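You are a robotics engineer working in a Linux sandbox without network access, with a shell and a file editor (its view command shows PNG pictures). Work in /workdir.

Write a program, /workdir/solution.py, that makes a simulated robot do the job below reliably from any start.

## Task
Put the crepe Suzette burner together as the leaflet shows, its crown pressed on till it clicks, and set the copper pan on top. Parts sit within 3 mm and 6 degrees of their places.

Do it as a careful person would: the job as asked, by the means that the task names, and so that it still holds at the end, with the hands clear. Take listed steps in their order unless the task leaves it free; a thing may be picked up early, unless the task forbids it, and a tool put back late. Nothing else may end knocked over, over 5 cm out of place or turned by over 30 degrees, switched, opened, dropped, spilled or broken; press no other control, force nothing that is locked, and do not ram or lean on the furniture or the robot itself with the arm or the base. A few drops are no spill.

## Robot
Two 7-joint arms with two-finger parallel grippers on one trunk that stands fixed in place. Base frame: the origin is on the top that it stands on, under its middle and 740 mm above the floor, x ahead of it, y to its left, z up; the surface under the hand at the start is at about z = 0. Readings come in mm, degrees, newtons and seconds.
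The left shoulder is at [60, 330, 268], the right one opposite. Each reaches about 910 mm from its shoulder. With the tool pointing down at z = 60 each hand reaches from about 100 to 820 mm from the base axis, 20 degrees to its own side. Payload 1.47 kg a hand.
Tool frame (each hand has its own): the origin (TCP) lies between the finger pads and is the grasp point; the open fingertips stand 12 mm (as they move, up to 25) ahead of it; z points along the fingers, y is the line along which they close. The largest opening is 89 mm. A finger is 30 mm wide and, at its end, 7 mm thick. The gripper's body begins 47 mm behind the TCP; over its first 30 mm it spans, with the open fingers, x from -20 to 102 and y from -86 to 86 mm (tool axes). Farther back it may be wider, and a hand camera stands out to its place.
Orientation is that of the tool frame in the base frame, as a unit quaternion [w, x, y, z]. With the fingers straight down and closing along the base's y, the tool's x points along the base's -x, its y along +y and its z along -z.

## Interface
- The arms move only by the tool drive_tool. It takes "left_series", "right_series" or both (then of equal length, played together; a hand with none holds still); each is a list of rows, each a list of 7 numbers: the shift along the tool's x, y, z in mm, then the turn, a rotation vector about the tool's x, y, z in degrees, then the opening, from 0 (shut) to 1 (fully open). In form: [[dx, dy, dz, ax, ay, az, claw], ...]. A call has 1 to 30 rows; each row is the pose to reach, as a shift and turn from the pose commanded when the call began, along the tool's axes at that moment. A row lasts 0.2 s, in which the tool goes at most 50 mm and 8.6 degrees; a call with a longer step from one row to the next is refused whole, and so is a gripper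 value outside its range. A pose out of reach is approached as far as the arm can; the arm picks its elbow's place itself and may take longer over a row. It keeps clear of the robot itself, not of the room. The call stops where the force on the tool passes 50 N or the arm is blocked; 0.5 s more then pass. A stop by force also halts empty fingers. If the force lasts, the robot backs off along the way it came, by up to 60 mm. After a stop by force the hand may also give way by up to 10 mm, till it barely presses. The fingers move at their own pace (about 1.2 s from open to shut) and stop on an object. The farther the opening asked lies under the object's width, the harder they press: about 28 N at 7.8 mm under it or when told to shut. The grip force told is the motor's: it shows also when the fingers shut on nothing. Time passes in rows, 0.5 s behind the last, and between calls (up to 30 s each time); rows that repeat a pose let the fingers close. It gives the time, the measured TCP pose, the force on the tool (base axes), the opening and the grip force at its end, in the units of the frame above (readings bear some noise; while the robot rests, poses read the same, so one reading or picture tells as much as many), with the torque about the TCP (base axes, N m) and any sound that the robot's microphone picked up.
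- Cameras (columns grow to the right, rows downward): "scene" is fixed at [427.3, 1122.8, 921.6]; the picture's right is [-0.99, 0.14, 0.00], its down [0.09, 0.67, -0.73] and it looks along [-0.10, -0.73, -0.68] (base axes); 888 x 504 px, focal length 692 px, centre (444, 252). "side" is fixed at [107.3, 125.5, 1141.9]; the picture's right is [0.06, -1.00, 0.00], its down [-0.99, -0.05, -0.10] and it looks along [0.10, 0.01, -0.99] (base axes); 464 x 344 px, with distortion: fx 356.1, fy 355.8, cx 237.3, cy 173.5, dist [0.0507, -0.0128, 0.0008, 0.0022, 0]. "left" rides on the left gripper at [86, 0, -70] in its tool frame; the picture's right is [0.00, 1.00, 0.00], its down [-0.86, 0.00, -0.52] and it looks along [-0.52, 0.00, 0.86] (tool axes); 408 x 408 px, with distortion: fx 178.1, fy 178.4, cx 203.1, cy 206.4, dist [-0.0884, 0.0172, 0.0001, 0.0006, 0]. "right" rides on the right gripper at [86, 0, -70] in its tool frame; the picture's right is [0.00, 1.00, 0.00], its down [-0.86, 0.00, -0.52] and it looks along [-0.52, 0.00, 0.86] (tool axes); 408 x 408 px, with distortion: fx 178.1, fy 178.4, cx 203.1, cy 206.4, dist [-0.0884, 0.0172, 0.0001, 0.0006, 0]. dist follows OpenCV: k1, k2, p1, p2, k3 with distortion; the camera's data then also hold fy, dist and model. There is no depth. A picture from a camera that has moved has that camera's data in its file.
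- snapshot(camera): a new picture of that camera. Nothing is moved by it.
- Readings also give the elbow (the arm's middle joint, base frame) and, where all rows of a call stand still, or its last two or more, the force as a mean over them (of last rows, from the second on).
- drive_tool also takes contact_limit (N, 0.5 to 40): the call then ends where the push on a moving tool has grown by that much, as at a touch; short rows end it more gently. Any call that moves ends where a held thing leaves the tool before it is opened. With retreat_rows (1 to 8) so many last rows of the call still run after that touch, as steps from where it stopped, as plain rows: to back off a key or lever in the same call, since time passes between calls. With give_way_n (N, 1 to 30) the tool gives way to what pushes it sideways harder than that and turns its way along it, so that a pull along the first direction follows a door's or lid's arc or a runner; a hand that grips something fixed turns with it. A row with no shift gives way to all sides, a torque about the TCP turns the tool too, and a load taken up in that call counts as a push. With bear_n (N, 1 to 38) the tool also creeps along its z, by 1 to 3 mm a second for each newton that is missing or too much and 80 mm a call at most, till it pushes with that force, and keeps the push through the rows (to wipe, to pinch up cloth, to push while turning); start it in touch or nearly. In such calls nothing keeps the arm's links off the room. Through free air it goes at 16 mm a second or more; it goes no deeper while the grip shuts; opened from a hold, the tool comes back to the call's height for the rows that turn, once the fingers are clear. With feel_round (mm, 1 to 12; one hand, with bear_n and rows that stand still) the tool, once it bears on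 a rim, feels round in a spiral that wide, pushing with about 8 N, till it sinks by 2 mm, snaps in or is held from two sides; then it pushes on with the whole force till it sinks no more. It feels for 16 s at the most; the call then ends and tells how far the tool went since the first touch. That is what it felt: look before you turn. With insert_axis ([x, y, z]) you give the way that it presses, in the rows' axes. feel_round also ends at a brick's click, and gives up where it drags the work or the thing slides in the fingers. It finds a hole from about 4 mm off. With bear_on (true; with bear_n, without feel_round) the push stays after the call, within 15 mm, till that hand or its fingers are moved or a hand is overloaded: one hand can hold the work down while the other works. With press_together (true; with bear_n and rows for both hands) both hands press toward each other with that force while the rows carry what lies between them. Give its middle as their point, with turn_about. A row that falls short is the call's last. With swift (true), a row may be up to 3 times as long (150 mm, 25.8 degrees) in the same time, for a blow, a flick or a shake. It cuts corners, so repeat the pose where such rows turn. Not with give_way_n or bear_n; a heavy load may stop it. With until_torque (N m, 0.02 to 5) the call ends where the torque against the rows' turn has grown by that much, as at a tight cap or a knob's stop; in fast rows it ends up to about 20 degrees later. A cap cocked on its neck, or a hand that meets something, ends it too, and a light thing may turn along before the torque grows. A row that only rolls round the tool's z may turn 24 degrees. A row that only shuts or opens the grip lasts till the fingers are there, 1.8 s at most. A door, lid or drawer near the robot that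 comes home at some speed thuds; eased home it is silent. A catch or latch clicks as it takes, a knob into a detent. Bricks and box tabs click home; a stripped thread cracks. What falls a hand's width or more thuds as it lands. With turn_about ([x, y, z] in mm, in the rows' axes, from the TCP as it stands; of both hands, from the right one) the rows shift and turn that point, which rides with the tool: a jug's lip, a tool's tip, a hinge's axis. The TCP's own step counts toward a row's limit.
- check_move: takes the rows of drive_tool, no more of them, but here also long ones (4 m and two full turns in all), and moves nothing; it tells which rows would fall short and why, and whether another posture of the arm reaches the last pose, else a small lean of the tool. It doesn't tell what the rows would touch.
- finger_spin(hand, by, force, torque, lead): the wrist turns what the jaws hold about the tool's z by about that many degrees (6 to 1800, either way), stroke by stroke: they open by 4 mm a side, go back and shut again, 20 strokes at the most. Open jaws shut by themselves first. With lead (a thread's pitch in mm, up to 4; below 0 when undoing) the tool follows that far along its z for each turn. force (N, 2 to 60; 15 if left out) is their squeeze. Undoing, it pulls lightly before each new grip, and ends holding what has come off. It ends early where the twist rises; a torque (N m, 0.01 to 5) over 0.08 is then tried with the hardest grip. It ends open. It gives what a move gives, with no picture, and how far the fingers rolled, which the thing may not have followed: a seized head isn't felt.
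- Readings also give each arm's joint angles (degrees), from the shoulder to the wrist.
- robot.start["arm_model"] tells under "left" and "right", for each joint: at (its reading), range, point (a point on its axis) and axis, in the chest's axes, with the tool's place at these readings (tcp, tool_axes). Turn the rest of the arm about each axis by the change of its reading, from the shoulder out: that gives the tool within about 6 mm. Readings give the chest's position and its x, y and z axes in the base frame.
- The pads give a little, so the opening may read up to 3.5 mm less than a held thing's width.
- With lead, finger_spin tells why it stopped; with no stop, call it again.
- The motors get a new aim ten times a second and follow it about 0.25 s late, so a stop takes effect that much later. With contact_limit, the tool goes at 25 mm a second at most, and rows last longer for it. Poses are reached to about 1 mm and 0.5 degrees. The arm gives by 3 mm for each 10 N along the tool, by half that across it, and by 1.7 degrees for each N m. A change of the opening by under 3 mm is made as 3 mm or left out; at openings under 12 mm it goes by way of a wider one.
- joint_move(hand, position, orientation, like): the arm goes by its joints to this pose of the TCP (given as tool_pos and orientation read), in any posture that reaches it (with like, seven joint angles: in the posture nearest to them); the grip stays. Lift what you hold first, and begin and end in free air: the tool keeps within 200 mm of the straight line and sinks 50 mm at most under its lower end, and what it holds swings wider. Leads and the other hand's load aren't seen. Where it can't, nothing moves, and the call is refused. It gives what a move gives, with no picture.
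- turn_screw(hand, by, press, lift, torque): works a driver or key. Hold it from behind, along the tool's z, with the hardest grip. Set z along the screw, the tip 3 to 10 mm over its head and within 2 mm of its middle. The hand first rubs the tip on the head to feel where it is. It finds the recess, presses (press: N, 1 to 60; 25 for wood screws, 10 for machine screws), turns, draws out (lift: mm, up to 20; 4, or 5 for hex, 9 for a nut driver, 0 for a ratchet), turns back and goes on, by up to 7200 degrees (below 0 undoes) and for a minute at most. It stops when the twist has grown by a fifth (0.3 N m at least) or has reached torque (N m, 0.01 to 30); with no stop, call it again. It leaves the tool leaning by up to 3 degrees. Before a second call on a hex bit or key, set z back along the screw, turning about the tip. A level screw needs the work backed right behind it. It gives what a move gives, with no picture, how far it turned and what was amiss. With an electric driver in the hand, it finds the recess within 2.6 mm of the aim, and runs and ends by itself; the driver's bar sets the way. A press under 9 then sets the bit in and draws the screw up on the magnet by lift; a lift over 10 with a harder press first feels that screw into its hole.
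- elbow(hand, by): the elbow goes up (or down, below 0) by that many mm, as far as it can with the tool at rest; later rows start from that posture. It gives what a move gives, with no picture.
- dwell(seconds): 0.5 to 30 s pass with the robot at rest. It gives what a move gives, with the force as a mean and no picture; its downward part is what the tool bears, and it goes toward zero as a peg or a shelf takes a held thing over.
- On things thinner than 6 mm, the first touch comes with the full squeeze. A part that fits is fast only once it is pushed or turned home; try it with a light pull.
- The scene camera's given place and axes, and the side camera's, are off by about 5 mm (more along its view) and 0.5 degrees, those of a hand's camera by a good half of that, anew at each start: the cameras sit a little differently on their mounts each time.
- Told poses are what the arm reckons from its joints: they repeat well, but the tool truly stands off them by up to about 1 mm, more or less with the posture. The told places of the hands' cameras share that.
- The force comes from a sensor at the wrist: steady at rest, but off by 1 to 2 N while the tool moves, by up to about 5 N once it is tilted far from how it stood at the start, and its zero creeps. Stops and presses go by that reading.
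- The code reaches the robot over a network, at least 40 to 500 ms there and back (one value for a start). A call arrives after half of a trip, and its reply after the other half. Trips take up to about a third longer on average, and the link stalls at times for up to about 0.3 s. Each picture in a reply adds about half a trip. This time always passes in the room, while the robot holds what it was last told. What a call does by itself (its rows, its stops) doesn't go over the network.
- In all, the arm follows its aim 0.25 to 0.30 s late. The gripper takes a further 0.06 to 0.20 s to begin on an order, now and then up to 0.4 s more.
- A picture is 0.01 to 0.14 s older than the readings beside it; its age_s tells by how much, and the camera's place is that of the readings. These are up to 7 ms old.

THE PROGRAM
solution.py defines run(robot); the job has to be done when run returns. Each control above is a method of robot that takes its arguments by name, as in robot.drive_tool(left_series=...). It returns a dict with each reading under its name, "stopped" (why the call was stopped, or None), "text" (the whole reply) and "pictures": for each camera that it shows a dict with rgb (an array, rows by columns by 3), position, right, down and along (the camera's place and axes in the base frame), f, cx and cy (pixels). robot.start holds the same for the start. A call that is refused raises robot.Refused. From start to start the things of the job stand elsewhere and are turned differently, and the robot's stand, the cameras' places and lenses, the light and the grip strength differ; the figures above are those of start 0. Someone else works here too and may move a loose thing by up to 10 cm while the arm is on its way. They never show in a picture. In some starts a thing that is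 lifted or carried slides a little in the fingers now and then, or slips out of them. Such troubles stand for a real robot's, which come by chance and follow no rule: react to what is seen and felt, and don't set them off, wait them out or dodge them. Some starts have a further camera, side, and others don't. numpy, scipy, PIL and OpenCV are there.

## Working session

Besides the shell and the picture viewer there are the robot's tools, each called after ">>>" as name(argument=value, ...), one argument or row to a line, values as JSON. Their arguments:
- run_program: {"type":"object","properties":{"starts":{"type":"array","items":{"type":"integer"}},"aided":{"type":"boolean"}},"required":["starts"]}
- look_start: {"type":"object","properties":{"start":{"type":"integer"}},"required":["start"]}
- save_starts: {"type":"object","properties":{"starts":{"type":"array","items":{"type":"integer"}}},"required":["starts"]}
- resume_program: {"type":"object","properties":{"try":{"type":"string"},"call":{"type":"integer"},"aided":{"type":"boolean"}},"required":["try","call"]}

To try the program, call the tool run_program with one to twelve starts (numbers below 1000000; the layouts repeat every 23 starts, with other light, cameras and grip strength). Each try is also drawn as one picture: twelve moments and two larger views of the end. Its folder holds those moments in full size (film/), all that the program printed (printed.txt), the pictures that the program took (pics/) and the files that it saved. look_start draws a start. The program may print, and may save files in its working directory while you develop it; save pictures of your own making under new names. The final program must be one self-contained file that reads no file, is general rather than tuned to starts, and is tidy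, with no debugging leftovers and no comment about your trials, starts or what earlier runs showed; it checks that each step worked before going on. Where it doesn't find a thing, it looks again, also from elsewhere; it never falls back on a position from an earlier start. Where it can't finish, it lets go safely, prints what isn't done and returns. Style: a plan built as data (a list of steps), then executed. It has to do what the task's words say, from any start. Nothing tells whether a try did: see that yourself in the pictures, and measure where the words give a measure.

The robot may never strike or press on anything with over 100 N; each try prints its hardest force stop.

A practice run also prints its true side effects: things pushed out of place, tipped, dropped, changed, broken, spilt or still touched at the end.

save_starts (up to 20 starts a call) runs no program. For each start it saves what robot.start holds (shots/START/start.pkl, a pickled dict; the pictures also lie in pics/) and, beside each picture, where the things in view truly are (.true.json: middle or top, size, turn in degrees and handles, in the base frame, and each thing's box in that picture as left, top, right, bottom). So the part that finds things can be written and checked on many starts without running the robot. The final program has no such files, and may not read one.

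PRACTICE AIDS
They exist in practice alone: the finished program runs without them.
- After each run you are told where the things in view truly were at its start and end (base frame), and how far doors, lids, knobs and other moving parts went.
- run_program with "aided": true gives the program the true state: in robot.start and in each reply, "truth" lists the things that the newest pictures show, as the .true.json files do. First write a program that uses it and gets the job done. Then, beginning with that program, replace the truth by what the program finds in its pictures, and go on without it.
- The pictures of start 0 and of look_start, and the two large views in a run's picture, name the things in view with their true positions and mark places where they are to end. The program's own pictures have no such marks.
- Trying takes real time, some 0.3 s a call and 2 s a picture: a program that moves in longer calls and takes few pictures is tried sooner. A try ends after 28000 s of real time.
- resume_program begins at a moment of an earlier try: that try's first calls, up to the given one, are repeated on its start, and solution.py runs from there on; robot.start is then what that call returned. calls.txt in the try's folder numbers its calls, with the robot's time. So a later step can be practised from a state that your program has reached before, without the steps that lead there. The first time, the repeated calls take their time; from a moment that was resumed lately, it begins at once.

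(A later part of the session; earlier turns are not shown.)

```bash
cd /workdir; ls; wc -l src/*.py
```

```text
HE.pkl
bench.py
build.sh
ck.py
crop.py
dev.py
devfit.py
devhook.py
devlib.py
devtruth.py
drop.py
e1.py
e2.py
ed.py
exp1.py
fails
feas.py
ff.sh
fin.py
fit1.py
fit2.py
fit3.py
fp.py
fp2.py
geo.py
hough.py
ih.py
ih2.py
kin.py
lay.py
lay2.py
lg.sh
m1.py
m2.py
meas.py
mkres.py
mot.py
mot.sh
mot_out.txt
o0.txt
o1.txt
offs.py
ovl.py
ovl2.py
panfit.py
pantest.py
par.sh
pics
pk.py
res.py
rs.py
runs
sg.py
shots
show.py
show_truth.py
sl.py
slips.py
solution.py
src
src_014
src_019
src_023
src_025
src_026
src_027
src_033
start0
sv.py
t1.py
t2.py
t3.py
t4.py
t5.py
t6.py
t7.py
t8.py
t9.py
tb.py
v
    90 src/a_geom.py
   295 src/b_arm.py
   342 src/c_parts.py
   401 src/d_vision.py
    59 src/e_reach.py
   133 src/f_hand.py
   413 src/g_cell.py
   195 src/h_hold.py
   338 src/i_plan.py
  2266 total
```

```bash
cd /workdir; cat src/a_geom.py src/c_parts.py
```

```text
from contextlib import suppress
from copy import copy
from dataclasses import dataclass, replace
from functools import cached_property
from itertools import cycle, product
from typing import Callable

import cv2
import numpy as np
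from scipy.fft import fft2, ifft2, next_fast_len
from scipy.optimize import least_squares
from scipy.sparse.csgraph import dijkstra
from scipy.spatial.transform import Rotation

# ----------------------------------------------------------------------------
# Geometry. Lengths are in mm, angles in degrees, poses are 4 x 4 matrices.
# ----------------------------------------------------------------------------

X, Y, Z = 0, 1, 2


def spin(axis, degrees):
    """Rotation matrices about one coordinate axis."""
    angle = np.radians(np.asarray(degrees, float))
    i, j = ((1, 2), (2, 0), (0, 1))[axis]
    matrix = np.zeros(angle.shape + (3, 3))
    matrix[..., axis, axis] = 1
    matrix[..., i, i] = matrix[..., j, j] = np.cos(angle)
    matrix[..., j, i] = np.sin(angle)
    matrix[..., i, j] = -np.sin(angle)
    return matrix


def frame(position=(0, 0, 0), rotation=np.eye(3)):
    pose = np.zeros(np.shape(position)[:-1] + (4, 4))
    pose[..., :3, :3], pose[..., :3, 3], pose[..., 3, 3] = rotation, position, 1
    return pose


def shift(x=0.0, y=0.0, z=0.0):
    return frame((x, y, z))


def turn(axis, degrees):
    return frame(rotation=spin(axis, degrees))


def upright(x, y, z=0.0, yaw=0.0):
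    return frame((x, y, z), spin(Z, yaw))


def inverse(pose):
    return frame(-pose[:3, :3].T @ pose[:3, 3], pose[:3, :3].T)


def carry(pose, points):
    return np.asarray(points, float) @ pose[:3, :3].T + pose[:3, 3]


def from_twist(twist):
    """The pose for a shift and a rotation vector."""
    return frame(twist[..., :3], Rotation.from_rotvec(twist[..., 3:], degrees=True).as_matrix())


def to_twist(pose):
    return np.r_[pose[:3, 3], Rotation.from_matrix(pose[:3, :3]).as_rotvec(degrees=True)]


def wrap(degrees, period=360):
    return (np.asarray(degrees) + period / 2) % period - period / 2


def heading(vector):
    return float(np.degrees(np.arctan2(vector[1], vector[0])))


def yaw_of(pose):
    return heading(pose[:3, X])


def lean_of(pose):
    return float(np.degrees(np.arccos(np.clip(pose[Z, Z], -1, 1))))


def length(vectors):
    return np.linalg.norm(vectors, axis=-1)


def between(values, low, high):
    return (values > low) & (values < high)


# ----------------------------------------------------------------------------
# The things on the table. Each has its own frame, with z = 0 under its foot.
# ----------------------------------------------------------------------------

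EDGE_STEP = 2.0
EDGE, DARK, WARM, INK = "edge", "dark", "warm", "ink"
UPRIGHT = np.eye(4)


def circle(radius, z, x=0.0, y=0.0, arc=(0, 360)):
    """Edge samples: rows of a point and the edge's direction there."""
    count = round(np.radians(arc[1] - arc[0]) * radius / EDGE_STEP)
    angle = np.radians(arc[0] + (np.arange(count) + 0.5) / count * (arc[1] - arc[0]))
    cos, sin = np.cos(angle), np.sin(angle)
    return np.c_[x + radius * cos, y + radius * sin, z + 0 * angle, -sin, cos, 0 * angle]


def line(start, end, step=EDGE_STEP):
    span = np.subtract(end, start, dtype=float)
    count = max(2, round(length(span) / step))
    share = np.arange(1, count + 1)[:, None] / (count + 1)
    return np.c_[start + share * span, np.tile(span / length(span), (count, 1))]


def rings(radii, z, x=0.0, y=0.0):
    return np.vstack([circle(radius, z, x, y) for radius in radii])


def stripes(x0, x1, ys, z):
    return np.vstack([line((x0, y, z), (x1, y, z)) for y in ys])


def plate(outline, half):
    """The edges of a plate with this outline in x and z."""
    sides = [line((a[0], y, a[1]), (b[0], y, b[1])) for a, b in zip(outline, outline[1:]) for y in (-half, half)]
    corners = [line((x, -half, z), (x, half, z), 1.0) for x, z in dict.fromkeys(outline)]
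    return np.vstack(sides + corners)


def box(x0, x1, half, z0, z1):
    return plate([(x0, z0), (x0, z1), (x1, z1), (x1, z0), (x0, z0)], half)


def moved(pose, edges):
    return np.c_[carry(pose, edges[:, :3]), edges[:, 3:] @ pose[:3, :3].T]


@dataclass
class Grasp:
    tool: np.ndarray    # the tool's pose in the part's frame
    width: float
    opening: float
    cost: float
    inset: float = 0.0  # so much of the way in and out goes along the fingers

    @property
    def release(self):
        return min(self.opening, self.width + 12)

    def balls(self, gap):
        """The gripper's bulk at the grasp and on its way there along the fingers."""
        balls = gripper_balls(gap)
        return np.vstack([balls, balls - (0, 0, self.inset, 0)]) if self.inset else balls


def pinches(place, width, opening, tilts=(0, 15, -15, 30, -30, 45, -45), cost=0.0):
    """Grasps whose fingertips reach down to `place` and close along its y, upright or leaning."""
    grasps = []
    for tilt in tilts:
        lean = np.sin(np.radians(tilt))
        tool = place @ shift(z=(15 - 20 * abs(lean)) * abs(lean)) @ turn(Y, tilt) @ turn(Z, 180) @ FINGERS_DOWN
        tool = tool @ shift(-20 * lean, 0, -finger_reach(width))
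        grasps.append(Grasp(tool, width, opening, cost + abs(tilt) / 12 + (tilt < 0)))
    return grasps


@dataclass(eq=False)
class Shape:
    name: str
    edges: np.ndarray
    solid: Callable      # solid(x, y, z) is true inside the thing
    bulk: list           # blocks that enclose it
    marks: list = ()     # (kind, level samples, weight): what it is known by from afar
    drums: list = ()     # upright cylinders as blocks, whose outline depends on the view
    period: float = 360  # it is the same after a turn by so much; 0 if it is round
    grasps: list = ()
    lookalikes: list = ()  # poses in which it looks nearly the same
    sides: list = ()       # poses in which it comes to lie if it falls over
    side_marks: list = ()  # what it is known by when it lies flat

    def attitude(self, pose):
        """The way of resting on the table, upright or on a side, that is nearest to this pose."""
        return max([UPRIGHT, *self.sides], key=lambda attitude: attitude[Z, :3] @ pose[Z, :3])

    def propped(self, pose):
        """Whether in this pose it would be lying on something other than the table."""
        stand = pose @ inverse(self.attitude(pose))
        return lean_of(stand) > 5 or stand[Z, 3] > 5

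    def outline(self, eye):
        """Its edges for an eye at this place in its frame."""
        edges = [self.edges]
        for drum in self.drums:
            towards = carry(inverse(drum.pose), eye)[:2]
            if length(towards) > drum.radius:
                aside = np.degrees(np.arccos(drum.radius / length(towards)))
                side = line((drum.radius + 0.01, 0, 0), (drum.radius + 0.01, 0, drum.height))
                edges += [moved(drum.pose @ turn(Z, heading(towards) + way * aside), side) for way in (-1, 1)]
        return np.vstack(edges)


def rolling(radius):
    """The sides of a round thing."""
    return [shift(z=radius) @ turn(X, 90)]


def joined(members):
    """One shape made of several (shape, pose); the first gives it its name."""
    def solid(*coordinates):
        points = np.stack(coordinates, -1)
        return np.any([shape.solid(*np.moveaxis(carry(inverse(pose), points), -1, 0)) for shape, pose in members], 0)

    return replace(members[0][0], solid=solid,
                   edges=np.vstack([moved(pose, shape.edges) for shape, pose in members]),
                   drums=[drum.placed(pose) for shape, pose in members for drum in shape.drums])


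def base_shape():
    """The post with its notch stands towards -y."""
    post = [plate([(x * 14.5, 16), (x * 9.6, 71.8)], 7.35) for x in (-1, 1)]
    post.append(plate([(-4.55, 64.8), (4.55, 64.8)], 7.35))
    steps = [circle(*step) for step in ((84.8, 1.8), (84.8, 12), (80.9, 16), (56.1, 16), (53.4, 24),
                                        (31.1, 24), (31.1, 32.2), (27.3, 32.2))]

    def solid(x, y, z):
        r = np.hypot(x, y)
        body = z < np.interp(r, [53.4, 56, 56.05, 80.9, 84.7, 84.75], [24, 22, 16, 16, 12, -99])
        top = np.interp(abs(x), [4.55, 7.6, 9.6, 14.5, 14.6], [64.8, 71.8, 71.8, 16, -99])
        return (z > 1.8) & (body | between(r, 27.3, 31.1) & (z < 32.2) | between(y, -69.8, -55.1) & (z < top))

    return Shape(
        "burner base", np.vstack(steps + [moved(shift(0, -62.45), np.vstack(post))]), solid,
        bulk=[Block(shift(), 16, 85), Block(shift(), 24, 56), Block(shift(), 32, 31, bore=26),
              Block(shift(0, -62.5), 72, half_x=12, half_y=7.5)],
        marks=[(EDGE, circle(84.8, 10), 0.3), (DARK, rings((45, 75), 16), 0.3), (WARM, circle(29, 32), 0.2),
               (WARM, rings((3, 6), 62, 0, -62), 0.1), (WARM, rings((3, 6), 32, 0, -62), 0.1)],
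        grasps=[grasp for yaw in (60, 90, 120, 240, 270, 300) for grasp in
                pinches(upright(0, 0, 25.5, yaw), 62.2, 80, [0])])


def cup_shape():
    def solid(x, y, z):
        r = np.hypot(x, y)
        return (r < 25) & between(z, 0, np.where(r > 21.85, 36, 4))

    return Shape(
        "fuel cup", np.vstack([rings((25, 21.85), 36), circle(25, 0), circle(21.85, 4)]), solid,
        bulk=[Block(shift(), 36, 25)],
        marks=[(EDGE, circle(25, 36), 0.4), (EDGE, circle(21.85, 36), 0.6), (EDGE, circle(23, 3), 0.3),
               (WARM, rings((5, 12, 19), 36), -1.0)],
        drums=[Block(shift(z=2), 33, 25)], period=0, grasps=pinches(shift(z=12), 50, 70), sides=rolling(25))


def wick_shape():
    def solid(x, y, z):
        return between(z, 0, np.interp(np.hypot(x, y), [5.2, 6.95, 7, 20.9, 21], [54, 51, 26, 26, -99]))

    return Shape(
        "wick block", np.vstack([rings((21, 7), 26), circle(21, 1.5), circle(5.2, 54)]), solid,
        bulk=[Block(shift(), 26, 21), Block(shift(), 54, 7)],
        marks=[(EDGE, circle(21, 26), 0.5), (EDGE, circle(21, 3), 0.3), (WARM, rings((2, 4), 36), 0.25),
               (WARM, rings((2, 4), 46), 0.25), (WARM, rings((17, 26), 26), -0.5)],
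        drums=[Block(shift(z=3), 22, 21), Block(shift(z=27), 24, 7)],
        period=0, grasps=pinches(shift(z=35), 14, 34), sides=rolling(21))


def crown_shape():
    def solid(x, y, z):
        return between(np.hypot(x, y), 7.8, 29) & between(z, 0, 14)

    return Shape(
        "burner crown", np.vstack([rings((29, 7.8), 14), circle(29, 0)]), solid,
        bulk=[Block(shift(), 14, 29)],
        marks=[(EDGE, circle(29, 14), 0.5), (EDGE, circle(7.8, 14), 0.15), (WARM, rings((13, 19, 25), 14), 0.45),
               (WARM, rings((39, 45), 14), -0.6)],
        drums=[Block(shift(z=1), 12, 29)], period=0, grasps=pinches(shift(z=2.5), 58, 78))


def regulator_shape():
    """The disc lies at the origin and the arm runs along x."""
    edges = [circle(25, z, arc=(10, 350)) for z in (0, 3.1)] + [stripes(26, 83, (-3.7, 3.7), z) for z in (0, 3.1)]
    edges += [circle(2.54, 3.1, *(spin(Z, angle) @ (18.57, 0, 0))[:2]) for angle in range(0, 360, 30)]
    edges += [rings((11.57, 7.64), 11), circle(11.57, 3.1), box(84.1, 119.7, 7.7, 0, 14)]

    def solid(x, y, z):
        r = np.hypot(x, y)
        return ((between(r, 7.64, 25) | between(x, 20, 90) & (abs(y) < 3.7)) & between(z, 0, 3.1)
                | between(r, 7.64, 11.57) & between(z, 0, 11)
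                | between(x, 84.1, 119.7) & (abs(y) < 7.7) & between(z, 0, 14))

    grasps = pinches(upright(100, 0, 3, 180), 16, 36) + pinches(upright(100, 0, 3, 0), 16, 36, cost=4)
    for yaw in (0, 45, 135, 180, 225, 315):
        grasps += pinches(upright(0, 0, 4.8, yaw), 23.1, 40, cost=4 + 2 * between(yaw, 90, 270))
    return Shape(
        "flame regulator", np.vstack(edges), solid,
        bulk=[Block(shift(), 3, 25), Block(shift(), 11, 11.6), Block(shift(55), 3, half_x=35, half_y=4),
              Block(shift(102), 14, half_x=18, half_y=7.7)],
        marks=[(EDGE, circle(25, 3), 0.35), (EDGE, stripes(28, 82, (-3.7, 3.7), 3), 0.3),
               (EDGE, stripes(86, 118, (-8.5, 8.5), 10), 0.2), (DARK, stripes(88, 116, (-4, 0, 4), 10), 0.4),
               (DARK, stripes(70, 135, (-24, 24), 10), -0.4), (WARM, rings((12, 20), 3), -0.4)],
        grasps=grasps)


NOTCHES = (90, -30, 210)


def guard_shape():
    """The window faces -y, as the base's post does."""
    edges = []
    for radius in (57, 60):
        front = -np.sqrt(radius**2 - 15**2)
        edges += [circle(radius, 0, arc=(-73, 253)), circle(radius, 62, arc=(-103, -77))]
        edges += [line((x, front, 0), (x, front, 62)) for x in (-15, 15)]
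        edges += [circle(radius, 84, arc=(angle + 5, angle + 115)) for angle in NOTCHES]
    notch = moved(shift(0, -58.33), plate([(-4.5, 84), (-4.5, 70), (4.5, 70), (4.5, 84)], 1.5))
    edges += [moved(turn(Z, angle + 90), notch) for angle in NOTCHES]

    def solid(x, y, z):
        in_notch = (abs(wrap(np.degrees(np.arctan2(y, x)) - 90, 120)) < 4.55) & (z > 70)
        in_window = (abs(x) < 15) & (y < 0) & (z < 62)
        return between(np.hypot(x, y), 57, 60) & between(z, 0, 84) & ~in_notch & ~in_window

    grasps = [grasp for angle in NOTCHES for offset in (30, 60, 90) for way in (90, -90)
              for grasp in pinches(turn(Z, angle + offset) @ upright(57.7, 0, 60, way), 5, 26, (0, 15, -15, 45, -45))]
    return Shape(
        "wind guard", np.vstack(edges), solid,
        bulk=[Block(shift(), 84, 60, bore=57)],
        marks=[(EDGE, rings((56.5, 60.5), 84), 0.5), (WARM, circle(58.5, 76), 0.35), (WARM, circle(58.5, 32), 0.35)],
        drums=[Block(shift(z=2), 81, 60)], grasps=grasps, lookalikes=[turn(Z, 120), turn(Z, 240)],
        sides=rolling(60))


def support_shape():
    """The slot that straddles the guard's wall lies at the origin, the tall tip towards x."""
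    outline = [(-14.6, 0), (-14.6, 16), (-34.6, 30.3), (-34.6, 42.2), (17.5, 42.2), (22.5, 49),
               (29, 49), (29, 32.3), (14.6, 16), (14.6, 0)]

    def solid(x, y, z):
        top = np.interp(x, [17.5, 22.5], [42.2, 49])
        bottom = np.interp(x, [-34.6, -14.6, -14.5, 14.5, 14.6, 29], [30.3, 16, 0, 0, 16, 32.3])
        return (abs(y) < 3.95) & between(x, -34.6, 29) & between(z, bottom, top)

    grasps = pinches(upright(21, 0, 24, 180), 8, 22) + pinches(upright(-22, 0, 25, 0), 8, 22, cost=0.5)
    grasps += [grasp for yaw in (0, 180) for grasp in pinches(upright(0, 0, 33, yaw), 8, 22, cost=4)]
    sides = {way: shift(z=4) @ turn(X, 90 * way) @ shift(z=-30) for way in (1, -1)}
    for way, facing in product(sides, (1, -1)):
        towards_top = facing * np.array([45, 35, 55, 15, 0, -15])
        lying = pinches(upright(-2.8, -7 * way, 1, -90 * way * facing), 63.6, 80, towards_top, cost=5)
        lying += pinches(upright(-5, 8.9 * way, 1, 90 - 90 * facing), 42.2, 54, (0, 15, -15), cost=5)
        grasps += [replace(grasp, tool=inverse(sides[way]) @ grasp.tool) for grasp in lying]
    on_edge = [turn(Y, angle) @ shift(-x, 0, -z)
               for angle, x, z in ((66, 14.6, 0), (-56.6, -14.6, 0), (186.8, 22.5, 49))]
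    edges = plate(outline, 4)
    around = np.vstack([line((-46, 0, z), (41, 0, z), 3) for z in range(-10, 60, 3)])
    inside = solid(*around[:, :3].T)
    return Shape(
        "pan support", edges, solid,
        bulk=[Block(shift(-3, 0, 16), 30, half_x=32, half_y=4), Block(shift(), 16, half_x=15, half_y=4)],
        marks=[(EDGE, stripes(-33, 27, (-4, 4), 42), 0.4), (DARK, stripes(-32, 26, (-1, 1), 38), 0.5),
               (DARK, stripes(-50, 45, (-24, 24), 38), -0.7)],
        grasps=grasps, lookalikes=[shift(-5) @ turn(Z, 180)], sides=[*sides.values(), *on_edge],
        side_marks=[(EDGE, edges[edges[:, Y] == 4] * (1, 0, 1, 1, 1, 1), 0.5), (DARK, around[inside], 0.7),
                    (DARK, around[~inside], -0.8)])


SLOTS = [shift(0, y, 4) for y in (-45, 0, 45)]


def rack_shape():
    def solid(x, y, z):
        return (abs(x) < 30) & (abs(y) < 65) & between(z, 0, 16)

    edges = box(-30, 30, 65, 0, 16)
    return Shape(
        "slotted block", edges, solid,
        bulk=[Block(shift(), 16, half_x=30, half_y=65)],
        marks=[(EDGE, edges[edges[:, Z] == 16], 0.6), (WARM, stripes(-26, 26, (-59, -22, 22, 59), 16), 0.6),
               (WARM, stripes(-26, 26, (-80, 80), 16), -0.3), (DARK, stripes(-24, 24, (-45, 0, 45), 38), 0.2),
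               (DARK, stripes(-60, 60, (-90, 90), 16), -0.2)],
        period=180)


def pan_shape():
    """The bowl lies at the origin and the handle runs along x."""
    handle = [(91, 23.3), (111.1, 35), (200, 42.6), (200, 34.1), (111.1, 25.7), (95, 18.7)]

    def solid(x, y, z):
        r = np.hypot(x, y)
        return ((r < 89.8) & (z > 0.2) & between(z - np.interp(r, [68.8, 88.3], [2, 26.6]), -2.2, -0.2)
                | (abs(y) < 7) & between(x, 89, 200)
                & between(z - np.interp(x, [91, 111, 200], [23.3, 35, 42.6]), -8.2, -0.2))

    on_wall = shift(76, 0, 9.8) @ turn(Y, 39.8)
    grasps = [replace(grasp, inset=34) for angle in range(20, 341, 16) for way in (90, -90) for grasp in
              pinches(turn(Z, angle) @ on_wall @ turn(Z, way), 3, 12, [0], 6 - 6 * np.cos(np.radians(angle)))]
    return Shape(
        "copper pan", np.vstack([rings((90, 88.35), 26.65), circle(68.8, 2), circle(69.75, 0), plate(handle, 7.35)]),
        solid,
        bulk=[Block(shift(), 28, 90), Block(shift(145, 0, 20), 24, half_x=55, half_y=7.4)],
        marks=[(EDGE, circle(89.8, 26), 0.45), (EDGE, circle(69, 3), 0.3),
               (WARM, stripes(105, 195, (-3, 3), 36), 0.35)],
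        grasps=grasps)


def leaflet_shape():
    """A board that leans back towards y, with three rows of drawings on it and a wall behind it."""
    sheet = shift(0, -94) @ turn(X, 62.5)

    def printed(middles, half, up):
        return moved(sheet, np.vstack([line((x - half, up, 0), (x + half, up, 0), 4) for x in middles]))

    def solid(x, y, z):
        return (abs(x) < 210) & (y < 45) & between(z, 0, (y + 93) * 1.9)

    rules = [printed([0], 205, up) for up in (0, 90, 178, 265, 297)]
    columns = [moved(sheet, line((x, 92, 0), (x, 265, 0), 4)) for x in (-210, -100, 0, 100, 210)]
    wall = Block(shift(0, 610), 2000, half_x=3000, half_y=500)
    odds_and_ends = Block(shift(0, 50), 140, half_x=3000, half_y=70, least=8)
    drawings, paper = (-150, -50, 50, 145), (-100, 0, 100)
    return Shape(
        "leaflet", np.vstack(rules + columns), solid,
        bulk=[Block(sheet @ shift(0, 150, -100), 102, half_x=212, half_y=152), wall, odds_and_ends],
        marks=[(INK, printed(drawings, 22, 195), 0.35), (INK, printed(paper, 12, 228), -0.3),
               (INK, printed(drawings, 20, 114), 0.35), (INK, printed(paper, 16, 114), -0.35),
               (INK, printed((-117, 82), 20, 40), 0.3), (INK, printed((-178, -45, 0, 25), 18, 40), -0.35)])


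BASE, CUP, WICK, CROWN, REGULATOR = base_shape(), cup_shape(), wick_shape(), crown_shape(), regulator_shape()
GUARD, SUPPORT, RACK, PAN = guard_shape(), support_shape(), rack_shape(), pan_shape()
LEAFLET = leaflet_shape()
```

```bash
cd /workdir; cat src/d_vision.py
```

```text
# ----------------------------------------------------------------------------
# Seeing: things are picked out on charts of the table, then fitted by their edges
# ----------------------------------------------------------------------------

FAR = 1e5
SURE = 0.33               # the score of a fit that bears out a thing where it was expected
CLEAR, FOUND = 0.58, 0.45  # merits of a fit in a search: beyond doubt, and enough if there is no better
LEANS = np.array([turn(Z, way) @ turn(X, lean) @ turn(Z, -way) for lean in range(0, 49, 12)
                  for way in np.linspace(0, 360, lean // 2 or 1, endpoint=False)])
JOSTLES = np.array([upright(1.3 * x, 1.3 * y, 0, 4 * yaw) for x, y, yaw in product((-1, 0, 1), repeat=3)])


def edge_tensor(image, blur):
    """The products of the colour gradients, as three channels."""
    smooth = cv2.GaussianBlur(image, (0, 0), blur)
    dx, dy = (cv2.Sobel(smooth, -1, *order, scale=0.125) for order in ((1, 0), (0, 1)))
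    return np.dstack([(a * b) @ np.full(3, 1 / 3, np.float32) for a, b in ((dx, dx), (dx, dy), (dy, dy))])


def sample(image, places, how=cv2.INTER_LINEAR):
    return cv2.remap(image, places.astype(np.float32), None, how)


def edge_fields(tensor, faint, spreads):
    """Thinned edges as two channels, the cosine and sine of twice their direction, blurred by each spread."""
    doubled = tensor[..., 2] - tensor[..., 0] - 2j * tensor[..., 1]
    strength, across = np.sqrt(abs(doubled)), np.angle(-doubled) / 2
    places = np.dstack(np.indices(strength.shape, np.float32)[::-1])
    step = np.dstack([np.cos(across), np.sin(across)])
    crest = (strength >= sample(strength, places + step)) & (strength > sample(strength, places - step))
    doubled *= crest / (strength**2 + faint**2)
    field = np.dstack([doubled.real, doubled.imag])
    return [cv2.GaussianBlur(field, (0, 0), spread) * (2.3 * spread) for spread in spreads]


def doubled_direction(directions):
    x, y = np.moveaxis(directions, -1, 0)[:2]
    return np.stack([x * x - y * y, 2 * x * y], -1) / (x * x + y * y + 1e-12)[..., None]


def gripper_solid(gap):
    def solid(x, y, z):
        back, aside = finger_reach(gap) + 2 - z, abs(y) - gap / 2
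        finger = (abs(x) < 17) & between(back, 0, 90) & between(aside, -1, np.interp(back, [25, 60], [11, 44]))
        links = (abs(x) < 17) & (back > 48) & between(aside, -14, 0)
        return finger | links | (abs(x) < 30) & (abs(y) < 62) & between(z, -140, -38)
    return solid


def camera_pose(picture):
    axes = Rotation.from_matrix(np.c_[picture["right"], picture["down"], picture["along"]])
    return frame(picture["position"], axes.as_matrix())


class View:
    """One picture, with its camera and with the parts of the robot that are in its way."""

    def __init__(self, picture, mount, robot_balls, tool=None, gap=FULL_GAP):
        self.rgb = np.asarray(picture["rgb"], np.uint8)
        self.told = camera_pose(picture)
        self.pose = self.told @ mount
        self.focal = np.float32([picture["f"], picture.get("fy", picture["f"])])
        self.centre = np.float32([picture["cx"], picture["cy"]])
        self.distortion = np.float32(picture.get("dist", np.zeros(5)))
        self.tool = tool
        self.screens = [] if tool is None else [(tool, gripper_solid(gap))]
        self.depth = self.clear_depth(robot_balls)
        if tool is not None:
            robot_balls = np.vstack([robot_balls, placed_balls(tool, gripper_balls(gap)[:-3])])
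        self.open = np.float32(self.clear_depth(robot_balls) == FAR)
        self.zoom = 1 if tool is None else 2
        enlarged = cv2.resize(np.float32(self.rgb), None, fx=self.zoom, fy=self.zoom, interpolation=cv2.INTER_CUBIC)
        self.tensor = edge_tensor(enlarged, self.zoom / 2) * self.zoom**2

    @cached_property
    def fields(self):
        """Edges blurred widely and narrowly."""
        return [cv2.resize(field, self.rgb.shape[1::-1], interpolation=cv2.INTER_AREA)
                for field in edge_fields(self.tensor, 3.0, (2.5 * self.zoom, self.zoom))]

    @cached_property
    def lit(self):
        """How far each pixel's surroundings are bright enough for edges to show."""
        grey = cv2.blur(self.rgb.mean(2), (3, 3))
        brightest = cv2.dilate(grey, np.ones((5, 5))) / np.percentile(grey[self.open > 0], 85)
        return np.clip((brightest - 0.12) / 0.16, 0.1, 1).astype(np.float32)

    @cached_property
    def tints(self):
        """How dark and how warm in colour each pixel is beside the table."""
        pixels = self.rgb[self.open > 0]
        low, high = np.percentile(pixels.sum(1), (55, 92))
        table = np.median(pixels[between(pixels.sum(1), low - 1, high + 1)], 0)
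        relative = (cv2.GaussianBlur(np.float32(self.rgb), (0, 0), 0.6) + 6) / np.float32(table + 6)
        warm = np.clip((np.log(relative[..., 0] / relative[..., 2]) - 0.25) / 0.3, 0, 1)
        return {DARK: np.clip((0.62 - relative.mean(2)) / 0.2, 0, 1) * (1 - warm), WARM: warm}

    def pixels(self, points):
        """Where points, given in the camera's frame, lie in the picture."""
        flat = np.clip(points[..., :2] / np.maximum(points[..., 2:], 1), -2.5, 2.5)
        k1, k2, p1, p2, k3 = self.distortion
        r2 = flat[..., :1] ** 2 + flat[..., 1:] ** 2
        skew = np.array([p2, p1])
        bent = flat * (1 + r2 * (k1 + r2 * (k2 + r2 * k3)) + 2 * (flat @ skew)[..., None]) + r2 * skew
        return bent * self.focal + self.centre

    def project(self, poses, edges):
        """The pixels of edge samples, and the step in pixels from one sample to the next."""
        axes = np.swapaxes(poses[..., :3, :3], -1, -2)
        points = edges[:, :3] @ axes + poses[..., None, :3, 3]
        pixels = self.pixels(points)
        return pixels, (self.pixels(points + 0.1 * EDGE_STEP * edges[:, 3:] @ axes) - pixels) * 10

    def clear_depth(self, balls):
        """How far each pixel sees before it meets one of these balls."""
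        depth = np.full(self.rgb.shape[:2], FAR, np.float32)
        centres = carry(inverse(self.pose), balls[:, :3])
        around = circle(6, 0)[:, :3] / 6
        for index in np.argsort(-length(centres)):
            centre, radius = centres[index], balls[index, 3]
            if centre[Z] > 0.7 * radius:
                rim = self.pixels(around @ np.linalg.svd(centre[None])[2][::-1] * radius + centre)
                cv2.fillConvexPoly(depth, cv2.convexHull(rim.round().astype(np.int32)), length(centre))
        return np.pad(depth[3:-3, 3:-3], 3)

    def visible(self, shape, pose, screens):
        """The edges of a shape at this pose that neither it nor anything else hides."""
        eye = self.pose[:3, 3]
        edges = shape.outline(carry(inverse(pose), eye))
        pixels, steps = self.project(inverse(self.pose) @ pose, edges)
        in_front = length(carry(pose, edges[:, :3]) - eye) < sample(self.depth, pixels[None], cv2.INTER_NEAREST)[0]
        edges = edges[in_front & (length(steps) > 0.15)]
        for place, solid in [(pose, shape.solid), *self.screens, *screens]:
            points = carry(inverse(place) @ pose, edges[:, :3])
            rays = carry(inverse(place), eye) - points
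            reach = length(rays)[:, None]
            share = np.minimum(np.linspace(1.5, min(reach.max(initial=2), 330), 170) / reach, 1)
            inside = solid(*(points.T[..., None] + rays.T[..., None] * share).astype(np.float32))
            edges = edges[~inside.any(1)]
        return edges

    def without(self, things):
        """This view with the edges of these things wiped out."""
        view, kept = copy(self), np.ones(self.tensor.shape[:2], np.float32)
        for thing in things:
            pixels, steps = self.project(inverse(self.pose) @ thing.pose, self.visible(thing.shape, thing.pose, ()))
            dashes = (pixels[:, None] + steps[:, None] * [[-0.5], [0.5]] + 0.5) * self.zoom
            cv2.polylines(kept, list(np.int32(dashes)), False, 0, 3 * self.zoom)
        view.tensor = self.tensor * cv2.GaussianBlur(kept, (0, 0), 1)[..., None]
        vars(view).pop("fields", None)
        return view

    def seek(self, pixels, normals, reach):
        """How far along each normal the picture has an edge, and how distinct it is."""
        offsets = np.arange(-reach, reach + 0.01, 0.25)
        places = (pixels[:, None] + offsets[:, None] * normals[:, None]) * self.zoom + (self.zoom - 1) / 2
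        xx, xy, yy = np.moveaxis(sample(self.tensor, places, cv2.INTER_CUBIC), -1, 0)
        a, b = normals[:, :1], normals[:, 1:]
        across = np.sqrt(np.maximum(xx * a * a + 2 * xy * a * b + yy * b * b, 0))
        along = np.sqrt(np.maximum(xx + yy - across**2, 0))[:, 1:-1]
        before, here, after = across[:, :-2], across[:, 1:-1], across[:, 2:]
        crest = (here > before) & (here >= after) & (here > 2.5) & (here > 2 * along)
        merit = crest * np.sqrt(here) * np.exp(-2 * (offsets[1:-1] / reach) ** 2)
        best = np.arange(len(pixels)), merit.argmax(1)
        bend = np.minimum(before[best] - 2 * here[best] + after[best], -1e-6)
        between_samples = np.clip(0.125 * (before[best] - after[best]) / bend, -0.25, 0.25)
        return offsets[1:-1][best[1]] + between_samples, crest[best] * np.minimum(here[best] / 10, 1)


def adjust(sights, seen_from, spread, reaches=(3, 2, 1.5, 1.25)):
    """Fit some numbers so that edges meet the pictures; also tell how much of each sight then does.

    A sight is a view with the edges that show in it. seen_from(view, numbers) gives their pose
    in that camera, and spread how far from zero the numbers may be expected.
    """
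    numbers, nudges = np.zeros(len(spread)), np.eye(len(spread)) * 0.01
    for reach in reaches:
        rows = []
        for view, edges in sights:
            poses = np.array([seen_from(view, numbers + nudge) for nudge in [0, *nudges]])
            pixels, steps = view.project(poses, edges)
            normals = steps[0, :, ::-1] * (1, -1) / length(steps[0])[:, None]
            offsets, distinct = view.seek(pixels[0], normals, reach)
            slopes = ((pixels[1:] - pixels[0]) * normals).sum(-1).T / 0.01
            extent = np.minimum(length(steps[0]) / 2, 1) * sample(view.lit, pixels[:1])[0]
            rows.append((slopes, offsets, distinct, extent))
        slopes, offsets, distinct, _ = map(np.concatenate, zip(*rows))
        worth = np.concatenate([extent / (1 + extent.sum() / 60) for *_, extent in rows])
        change, prior = np.zeros(len(spread)), np.diag(1 / np.square(spread))
        for _ in range(5):
            weights = worth * distinct / (0.2 + (offsets - slopes @ change) ** 2 * (1.6 / reach) ** 2)
            weighted = slopes.T * weights
            change = np.linalg.solve(weighted @ slopes + prior, weighted @ offsets - prior @ numbers)
        numbers = numbers + change
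    tallies = [(extent @ ((distinct > 0) & (abs(offsets - slopes @ change) < 0.6)), extent.sum())
               for slopes, offsets, distinct, extent in rows]
    return numbers, np.array(tallies)


def agreement(sights, poses, sharp):
    """How well the edges of the sights lie on edges in the pictures, for each of many poses."""
    total, extent = np.zeros(len(poses)), 10.0
    for view, edges in sights:
        pixels, steps = view.project(inverse(view.pose) @ poses, edges[::1 + len(edges) // 300])
        field = sample(view.fields[sharp], pixels)
        weights = np.minimum(length(steps[0]) / 2, 1)
        total += np.minimum((field * doubled_direction(steps)).sum(-1), 1) @ weights
        extent += weights.sum()
    return total / extent


@dataclass
class Fit:
    pose: np.ndarray
    score: float           # the share of its visible edges that the pictures bear out
    extent: float          # how much of its edges is visible, in pairs of pixels
    likeness: float = 0.0  # how much its place on a chart looked like it

    @property
    def merit(self):
        return self.score * self.extent / (self.extent + 25)

    @property
    def promise(self):
        return self.score + self.likeness

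    def __lt__(self, other):
        return self.score < other.score


def sights_of(shape, pose, views, screens):
    sights = [(view, view.visible(shape, pose, screens)) for view in views]
    return [sight for sight in sights if len(sight[1]) > 3]


def fit(shape, pose, views, spread, screens=(), pivot=None, hunt=True):
    """Fit a shape's pose. It may be off by about `spread`, a twist about the pivot frame."""
    pivot = pose if pivot is None else pivot
    spread = np.maximum(spread, 0.01)
    local = inverse(pivot) @ pose
    sights = sights_of(shape, pose, views, screens)
    if sights and hunt:
        best, chance = np.zeros(6), np.random.default_rng(0)
        for scale, sharp in ((1, 0), (0.5, 0), (0.3, 1), (0.12, 1)):
            twists = best + np.vstack([np.zeros(6), chance.normal(0, scale * spread, (300, 6))])
            merit = agreement(sights, pivot @ from_twist(twists) @ local, sharp)
            best = twists[(merit - 0.004 * length(twists / spread) ** 2).argmax()]
        local = from_twist(best) @ local
        sights = sights_of(shape, pivot @ local, views, screens)
    if not sights:
        return Fit(pose, 0.0, 0.0)
    twist, tallies = adjust(sights, lambda view, twist: inverse(view.pose) @ pivot @ from_twist(twist) @ local,
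                            spread, (2, 1.5, 1.25, 1.25))
    matched, extent = tallies.sum(0)
    return Fit(pivot @ from_twist(twist) @ local, matched / (extent + 3), extent)


def plainest(fits, slack=0.06):
    """The first of some ever freer fits that is about as good as the best."""
    return next(found for found in fits if found.score > max(fits).score - slack - 7 / (found.extent + 20))


def clearest(fits):
    """The first of some fits that is beyond doubt, or else the best."""
    best = Fit(UPRIGHT, 0.0, 0.0)
    for found in fits:
        best = found if found.merit > best.merit else best
        if best.merit > CLEAR:
            break
    return best


def best_turn(shape, pose, views, screens):
    """The pose, turned about its own upright to where the shape's edges agree best."""
    coarse = [pose @ turn(Z, yaw) for yaw in range(0, 360, 30)]
    fine = frame(np.zeros((15, 3)), spin(Z, np.arange(-14, 15, 2)))
    merits = [agreement(sights_of(shape, middle, views, screens), middle @ fine, 0) for middle in coarse]
    i, j = np.unravel_index(np.argmax(merits), np.shape(merits))
    return coarse[i] @ fine[j]


def mounting(shape, views, poses, screens):
    """How a hand's camera truly sits, from the poses that one thing seemed to have in its views."""
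    spread = np.array([3, 3, 3, 0.4, 0.4, 0.4, 8, 8, 0.5, 0.1, 0.1, 4])
    sights = [(view, view.visible(shape, pose, screens)) for view, pose in zip(views, poses)]

    def seen_from(view, numbers):
        return inverse(view.told @ from_twist(numbers[:6])) @ stand @ from_twist(numbers[6:])

    def misfit(numbers):
        return np.concatenate([numbers / spread] + [
            np.subtract(*view.project(np.array([seen_from(view, numbers), inverse(view.pose) @ pose]),
                                      edges[::10])[0]).ravel() for (view, edges), pose in zip(sights, poses)])

    stand = upright(*poses[-1][:2, 3], 0, yaw_of(poses[-1]))
    rough = least_squares(misfit, np.zeros(12)).x
    rest, tallies = adjust(sights, lambda view, numbers: seen_from(view, rough + numbers), spread)
    return from_twist((rough + rest)[:6]), stand @ from_twist((rough + rest)[6:]), min(np.divide(*tallies.T))


class Chart:
    """What some views show of a stretch of the table, mapped from above at any height."""

    def __init__(self, views, low, high, cell=2.0):
        self.views, self.cell, self.spectra = views, cell, {}
        counts = [next_fast_len(int(span / cell)) for span in np.subtract(high, low)]
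        self.places = np.dstack(np.indices(counts[::-1])[::-1]) * cell + low

    def spectrum(self, kind, z):
        """The evidence for edges or for a tint at this height, ready for correlating."""
        if (kind, z) not in self.spectra:
            total, weights = 0, 0.01
            plane = np.float32(np.dstack([self.places, np.full(self.places.shape[:2], z)]))
            for view in self.views:
                points = cv2.transform(plane, inverse(view.pose)[:3])
                pixels = view.pixels(points)
                footprint = length(points) ** 3 / float(view.focal[0] ** 2 * abs(view.pose[Z, 3] - z))
                weight = sample(view.open, pixels) / footprint
                if kind == EDGE:
                    tensor = edge_tensor(sample(np.float32(view.rgb), pixels, cv2.INTER_CUBIC), 0.7)
                    evidence = edge_fields(tensor, self.cell * 0.8, [1.0])[0] @ np.complex64([1, 1j])
                elif kind == INK:
                    grey = cv2.blur(sample(view.rgb.mean(2), pixels), (3, 3)) + 20
                    paper = cv2.morphologyEx(grey, cv2.MORPH_CLOSE, np.ones((round(100 / self.cell),) * 2))
                    evidence = np.clip((0.88 - grey / paper) / 0.15, 0, 1)
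                else:
                    evidence = sample(view.tints[kind], pixels)
                total, weights = total + weight * evidence, weights + weight
            self.spectra[kind, z] = fft2((total / weights).astype(np.complex64))
        return self.spectra[kind, z]

    def likeness(self, marks, pose):
        """How much each place looks like these marks, if they are posed so about it."""
        total = 0
        for kind, samples, weight in marks:
            samples = moved(pose, samples)
            stencil = np.zeros(self.places.shape[:2], np.complex64)
            columns, rows = np.round(samples[:, :2] / self.cell).astype(int).T
            values = doubled_direction(samples[:, 3:]) @ (1, 1j) if kind == EDGE else 1
            np.add.at(stencil, (rows, columns), values * weight / len(samples))
            total = total + self.spectrum(kind, round(samples[0, Z])) * fft2(stencil).conj()
        return ifft2(total).real

    def candidates(self, shape, allowed, count):
        """The likeliest poses of a shape among the allowed places, with their likeness."""
        yaws = np.arange(0, 360, 4.5)
        ways = [(shape.marks, turn(Z, yaw)) for yaw in yaws[yaws <= (shape.period if shape is not GUARD else 0)]]
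        ways += [(shape.side_marks, turn(Z, yaw) @ side) for side in shape.sides[:2] for yaw in yaws[::2]
                 if shape.side_marks]
        best, best_way = np.full(allowed.shape, -1.0), np.zeros(allowed.shape, int)
        for index, way in enumerate(ways):
            likeness = self.likeness(*way)
            best_way[likeness > best] = index
            best = np.maximum(best, likeness)
        self.spectra.clear()
        best, found = np.where(allowed, best, -1), []
        for _ in range(count):
            peak = np.unravel_index(best.argmax(), best.shape)
            found.append((shift(*self.places[peak]) @ ways[best_way[peak]][1], best[peak]))
            best[length(self.places - self.places[peak]) < 20] = -1
        return found

    def relief(self, things):
        """How high these things stand over each place."""
        heights = np.zeros(self.places.shape[:2], np.float32)
        for thing in things:
            points = carry(thing.pose, thing.shape.edges[:, :3])
            under = between(self.places, points.min(0)[:2] - 2, points.max(0)[:2] + 2).all(-1)
            for z in np.arange(1, points[:, Z].max(), 2):
                local = carry(inverse(thing.pose), np.insert(self.places[under], Z, z, 1))
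                heights[under] = np.maximum(heights[under], (z + 1) * thing.shape.solid(*local.T))
        return heights

    def tumbled(self, shape, relief, middle, count):
        """The likeliest poses of a shape that has fallen near a place and lies as low as the relief lets it."""
        places = self.places[::2, ::2][(abs(self.places[::2, ::2] - middle) < 52).all(-1)]
        points = shape.edges[::1 + len(shape.edges) // 150, :3]
        ways = [(turn(Z, yaw) @ side, LEANS if index < 2 else LEANS[:1])
                for index, side in enumerate(shape.sides) for yaw in range(0, 360, 12)]
        ways += [(turn(Z, yaw), LEANS) for yaw in range(0, 360 if shape.period and shape is not GUARD else 1, 8)]
        poses, merits = [], []
        for way, leans in ways:
            leaning = leans @ frame(rotation=way[:3, :3]) @ shift(*-points.mean(0))
            lifts = np.array([
                (sample(relief, (places[:, None] + below[:, :2] - self.places[0, 0]) / self.cell, cv2.INTER_NEAREST)
                 - below[:, Z]).max(1) for below in (carry(lean, points) for lean in leaning)])
            lean, place = np.nonzero((lifts < lifts.min(0) + 4) | (lifts == lifts[0]))
            spots = frame(np.c_[places[place], lifts[lean, place]])
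            sights = [(view, edges[::3]) for view, edges in
                      sights_of(shape, shift(*middle, np.median(lifts[0])) @ leaning[0], self.views, ())]
            rough = agreement(sights, spots @ leaning[lean], 0)
            best = np.argsort(-rough)[:15]
            poses.append(np.concatenate(spots[best, None] @ JOSTLES @ leaning[lean[best], None]))
            merits.append(np.repeat(rough[best], len(JOSTLES)) / 3 + agreement(sights, poses[-1], 1))
        poses, merits = np.vstack(poses), np.concatenate(merits)
        for _ in range(count):
            best = poses[merits.argmax()]
            merits[length((poses - best)[:, :3] @ np.c_[points[::30], np.ones(len(points[::30]))].T).max(1) < 18] = -1
            yield best
```

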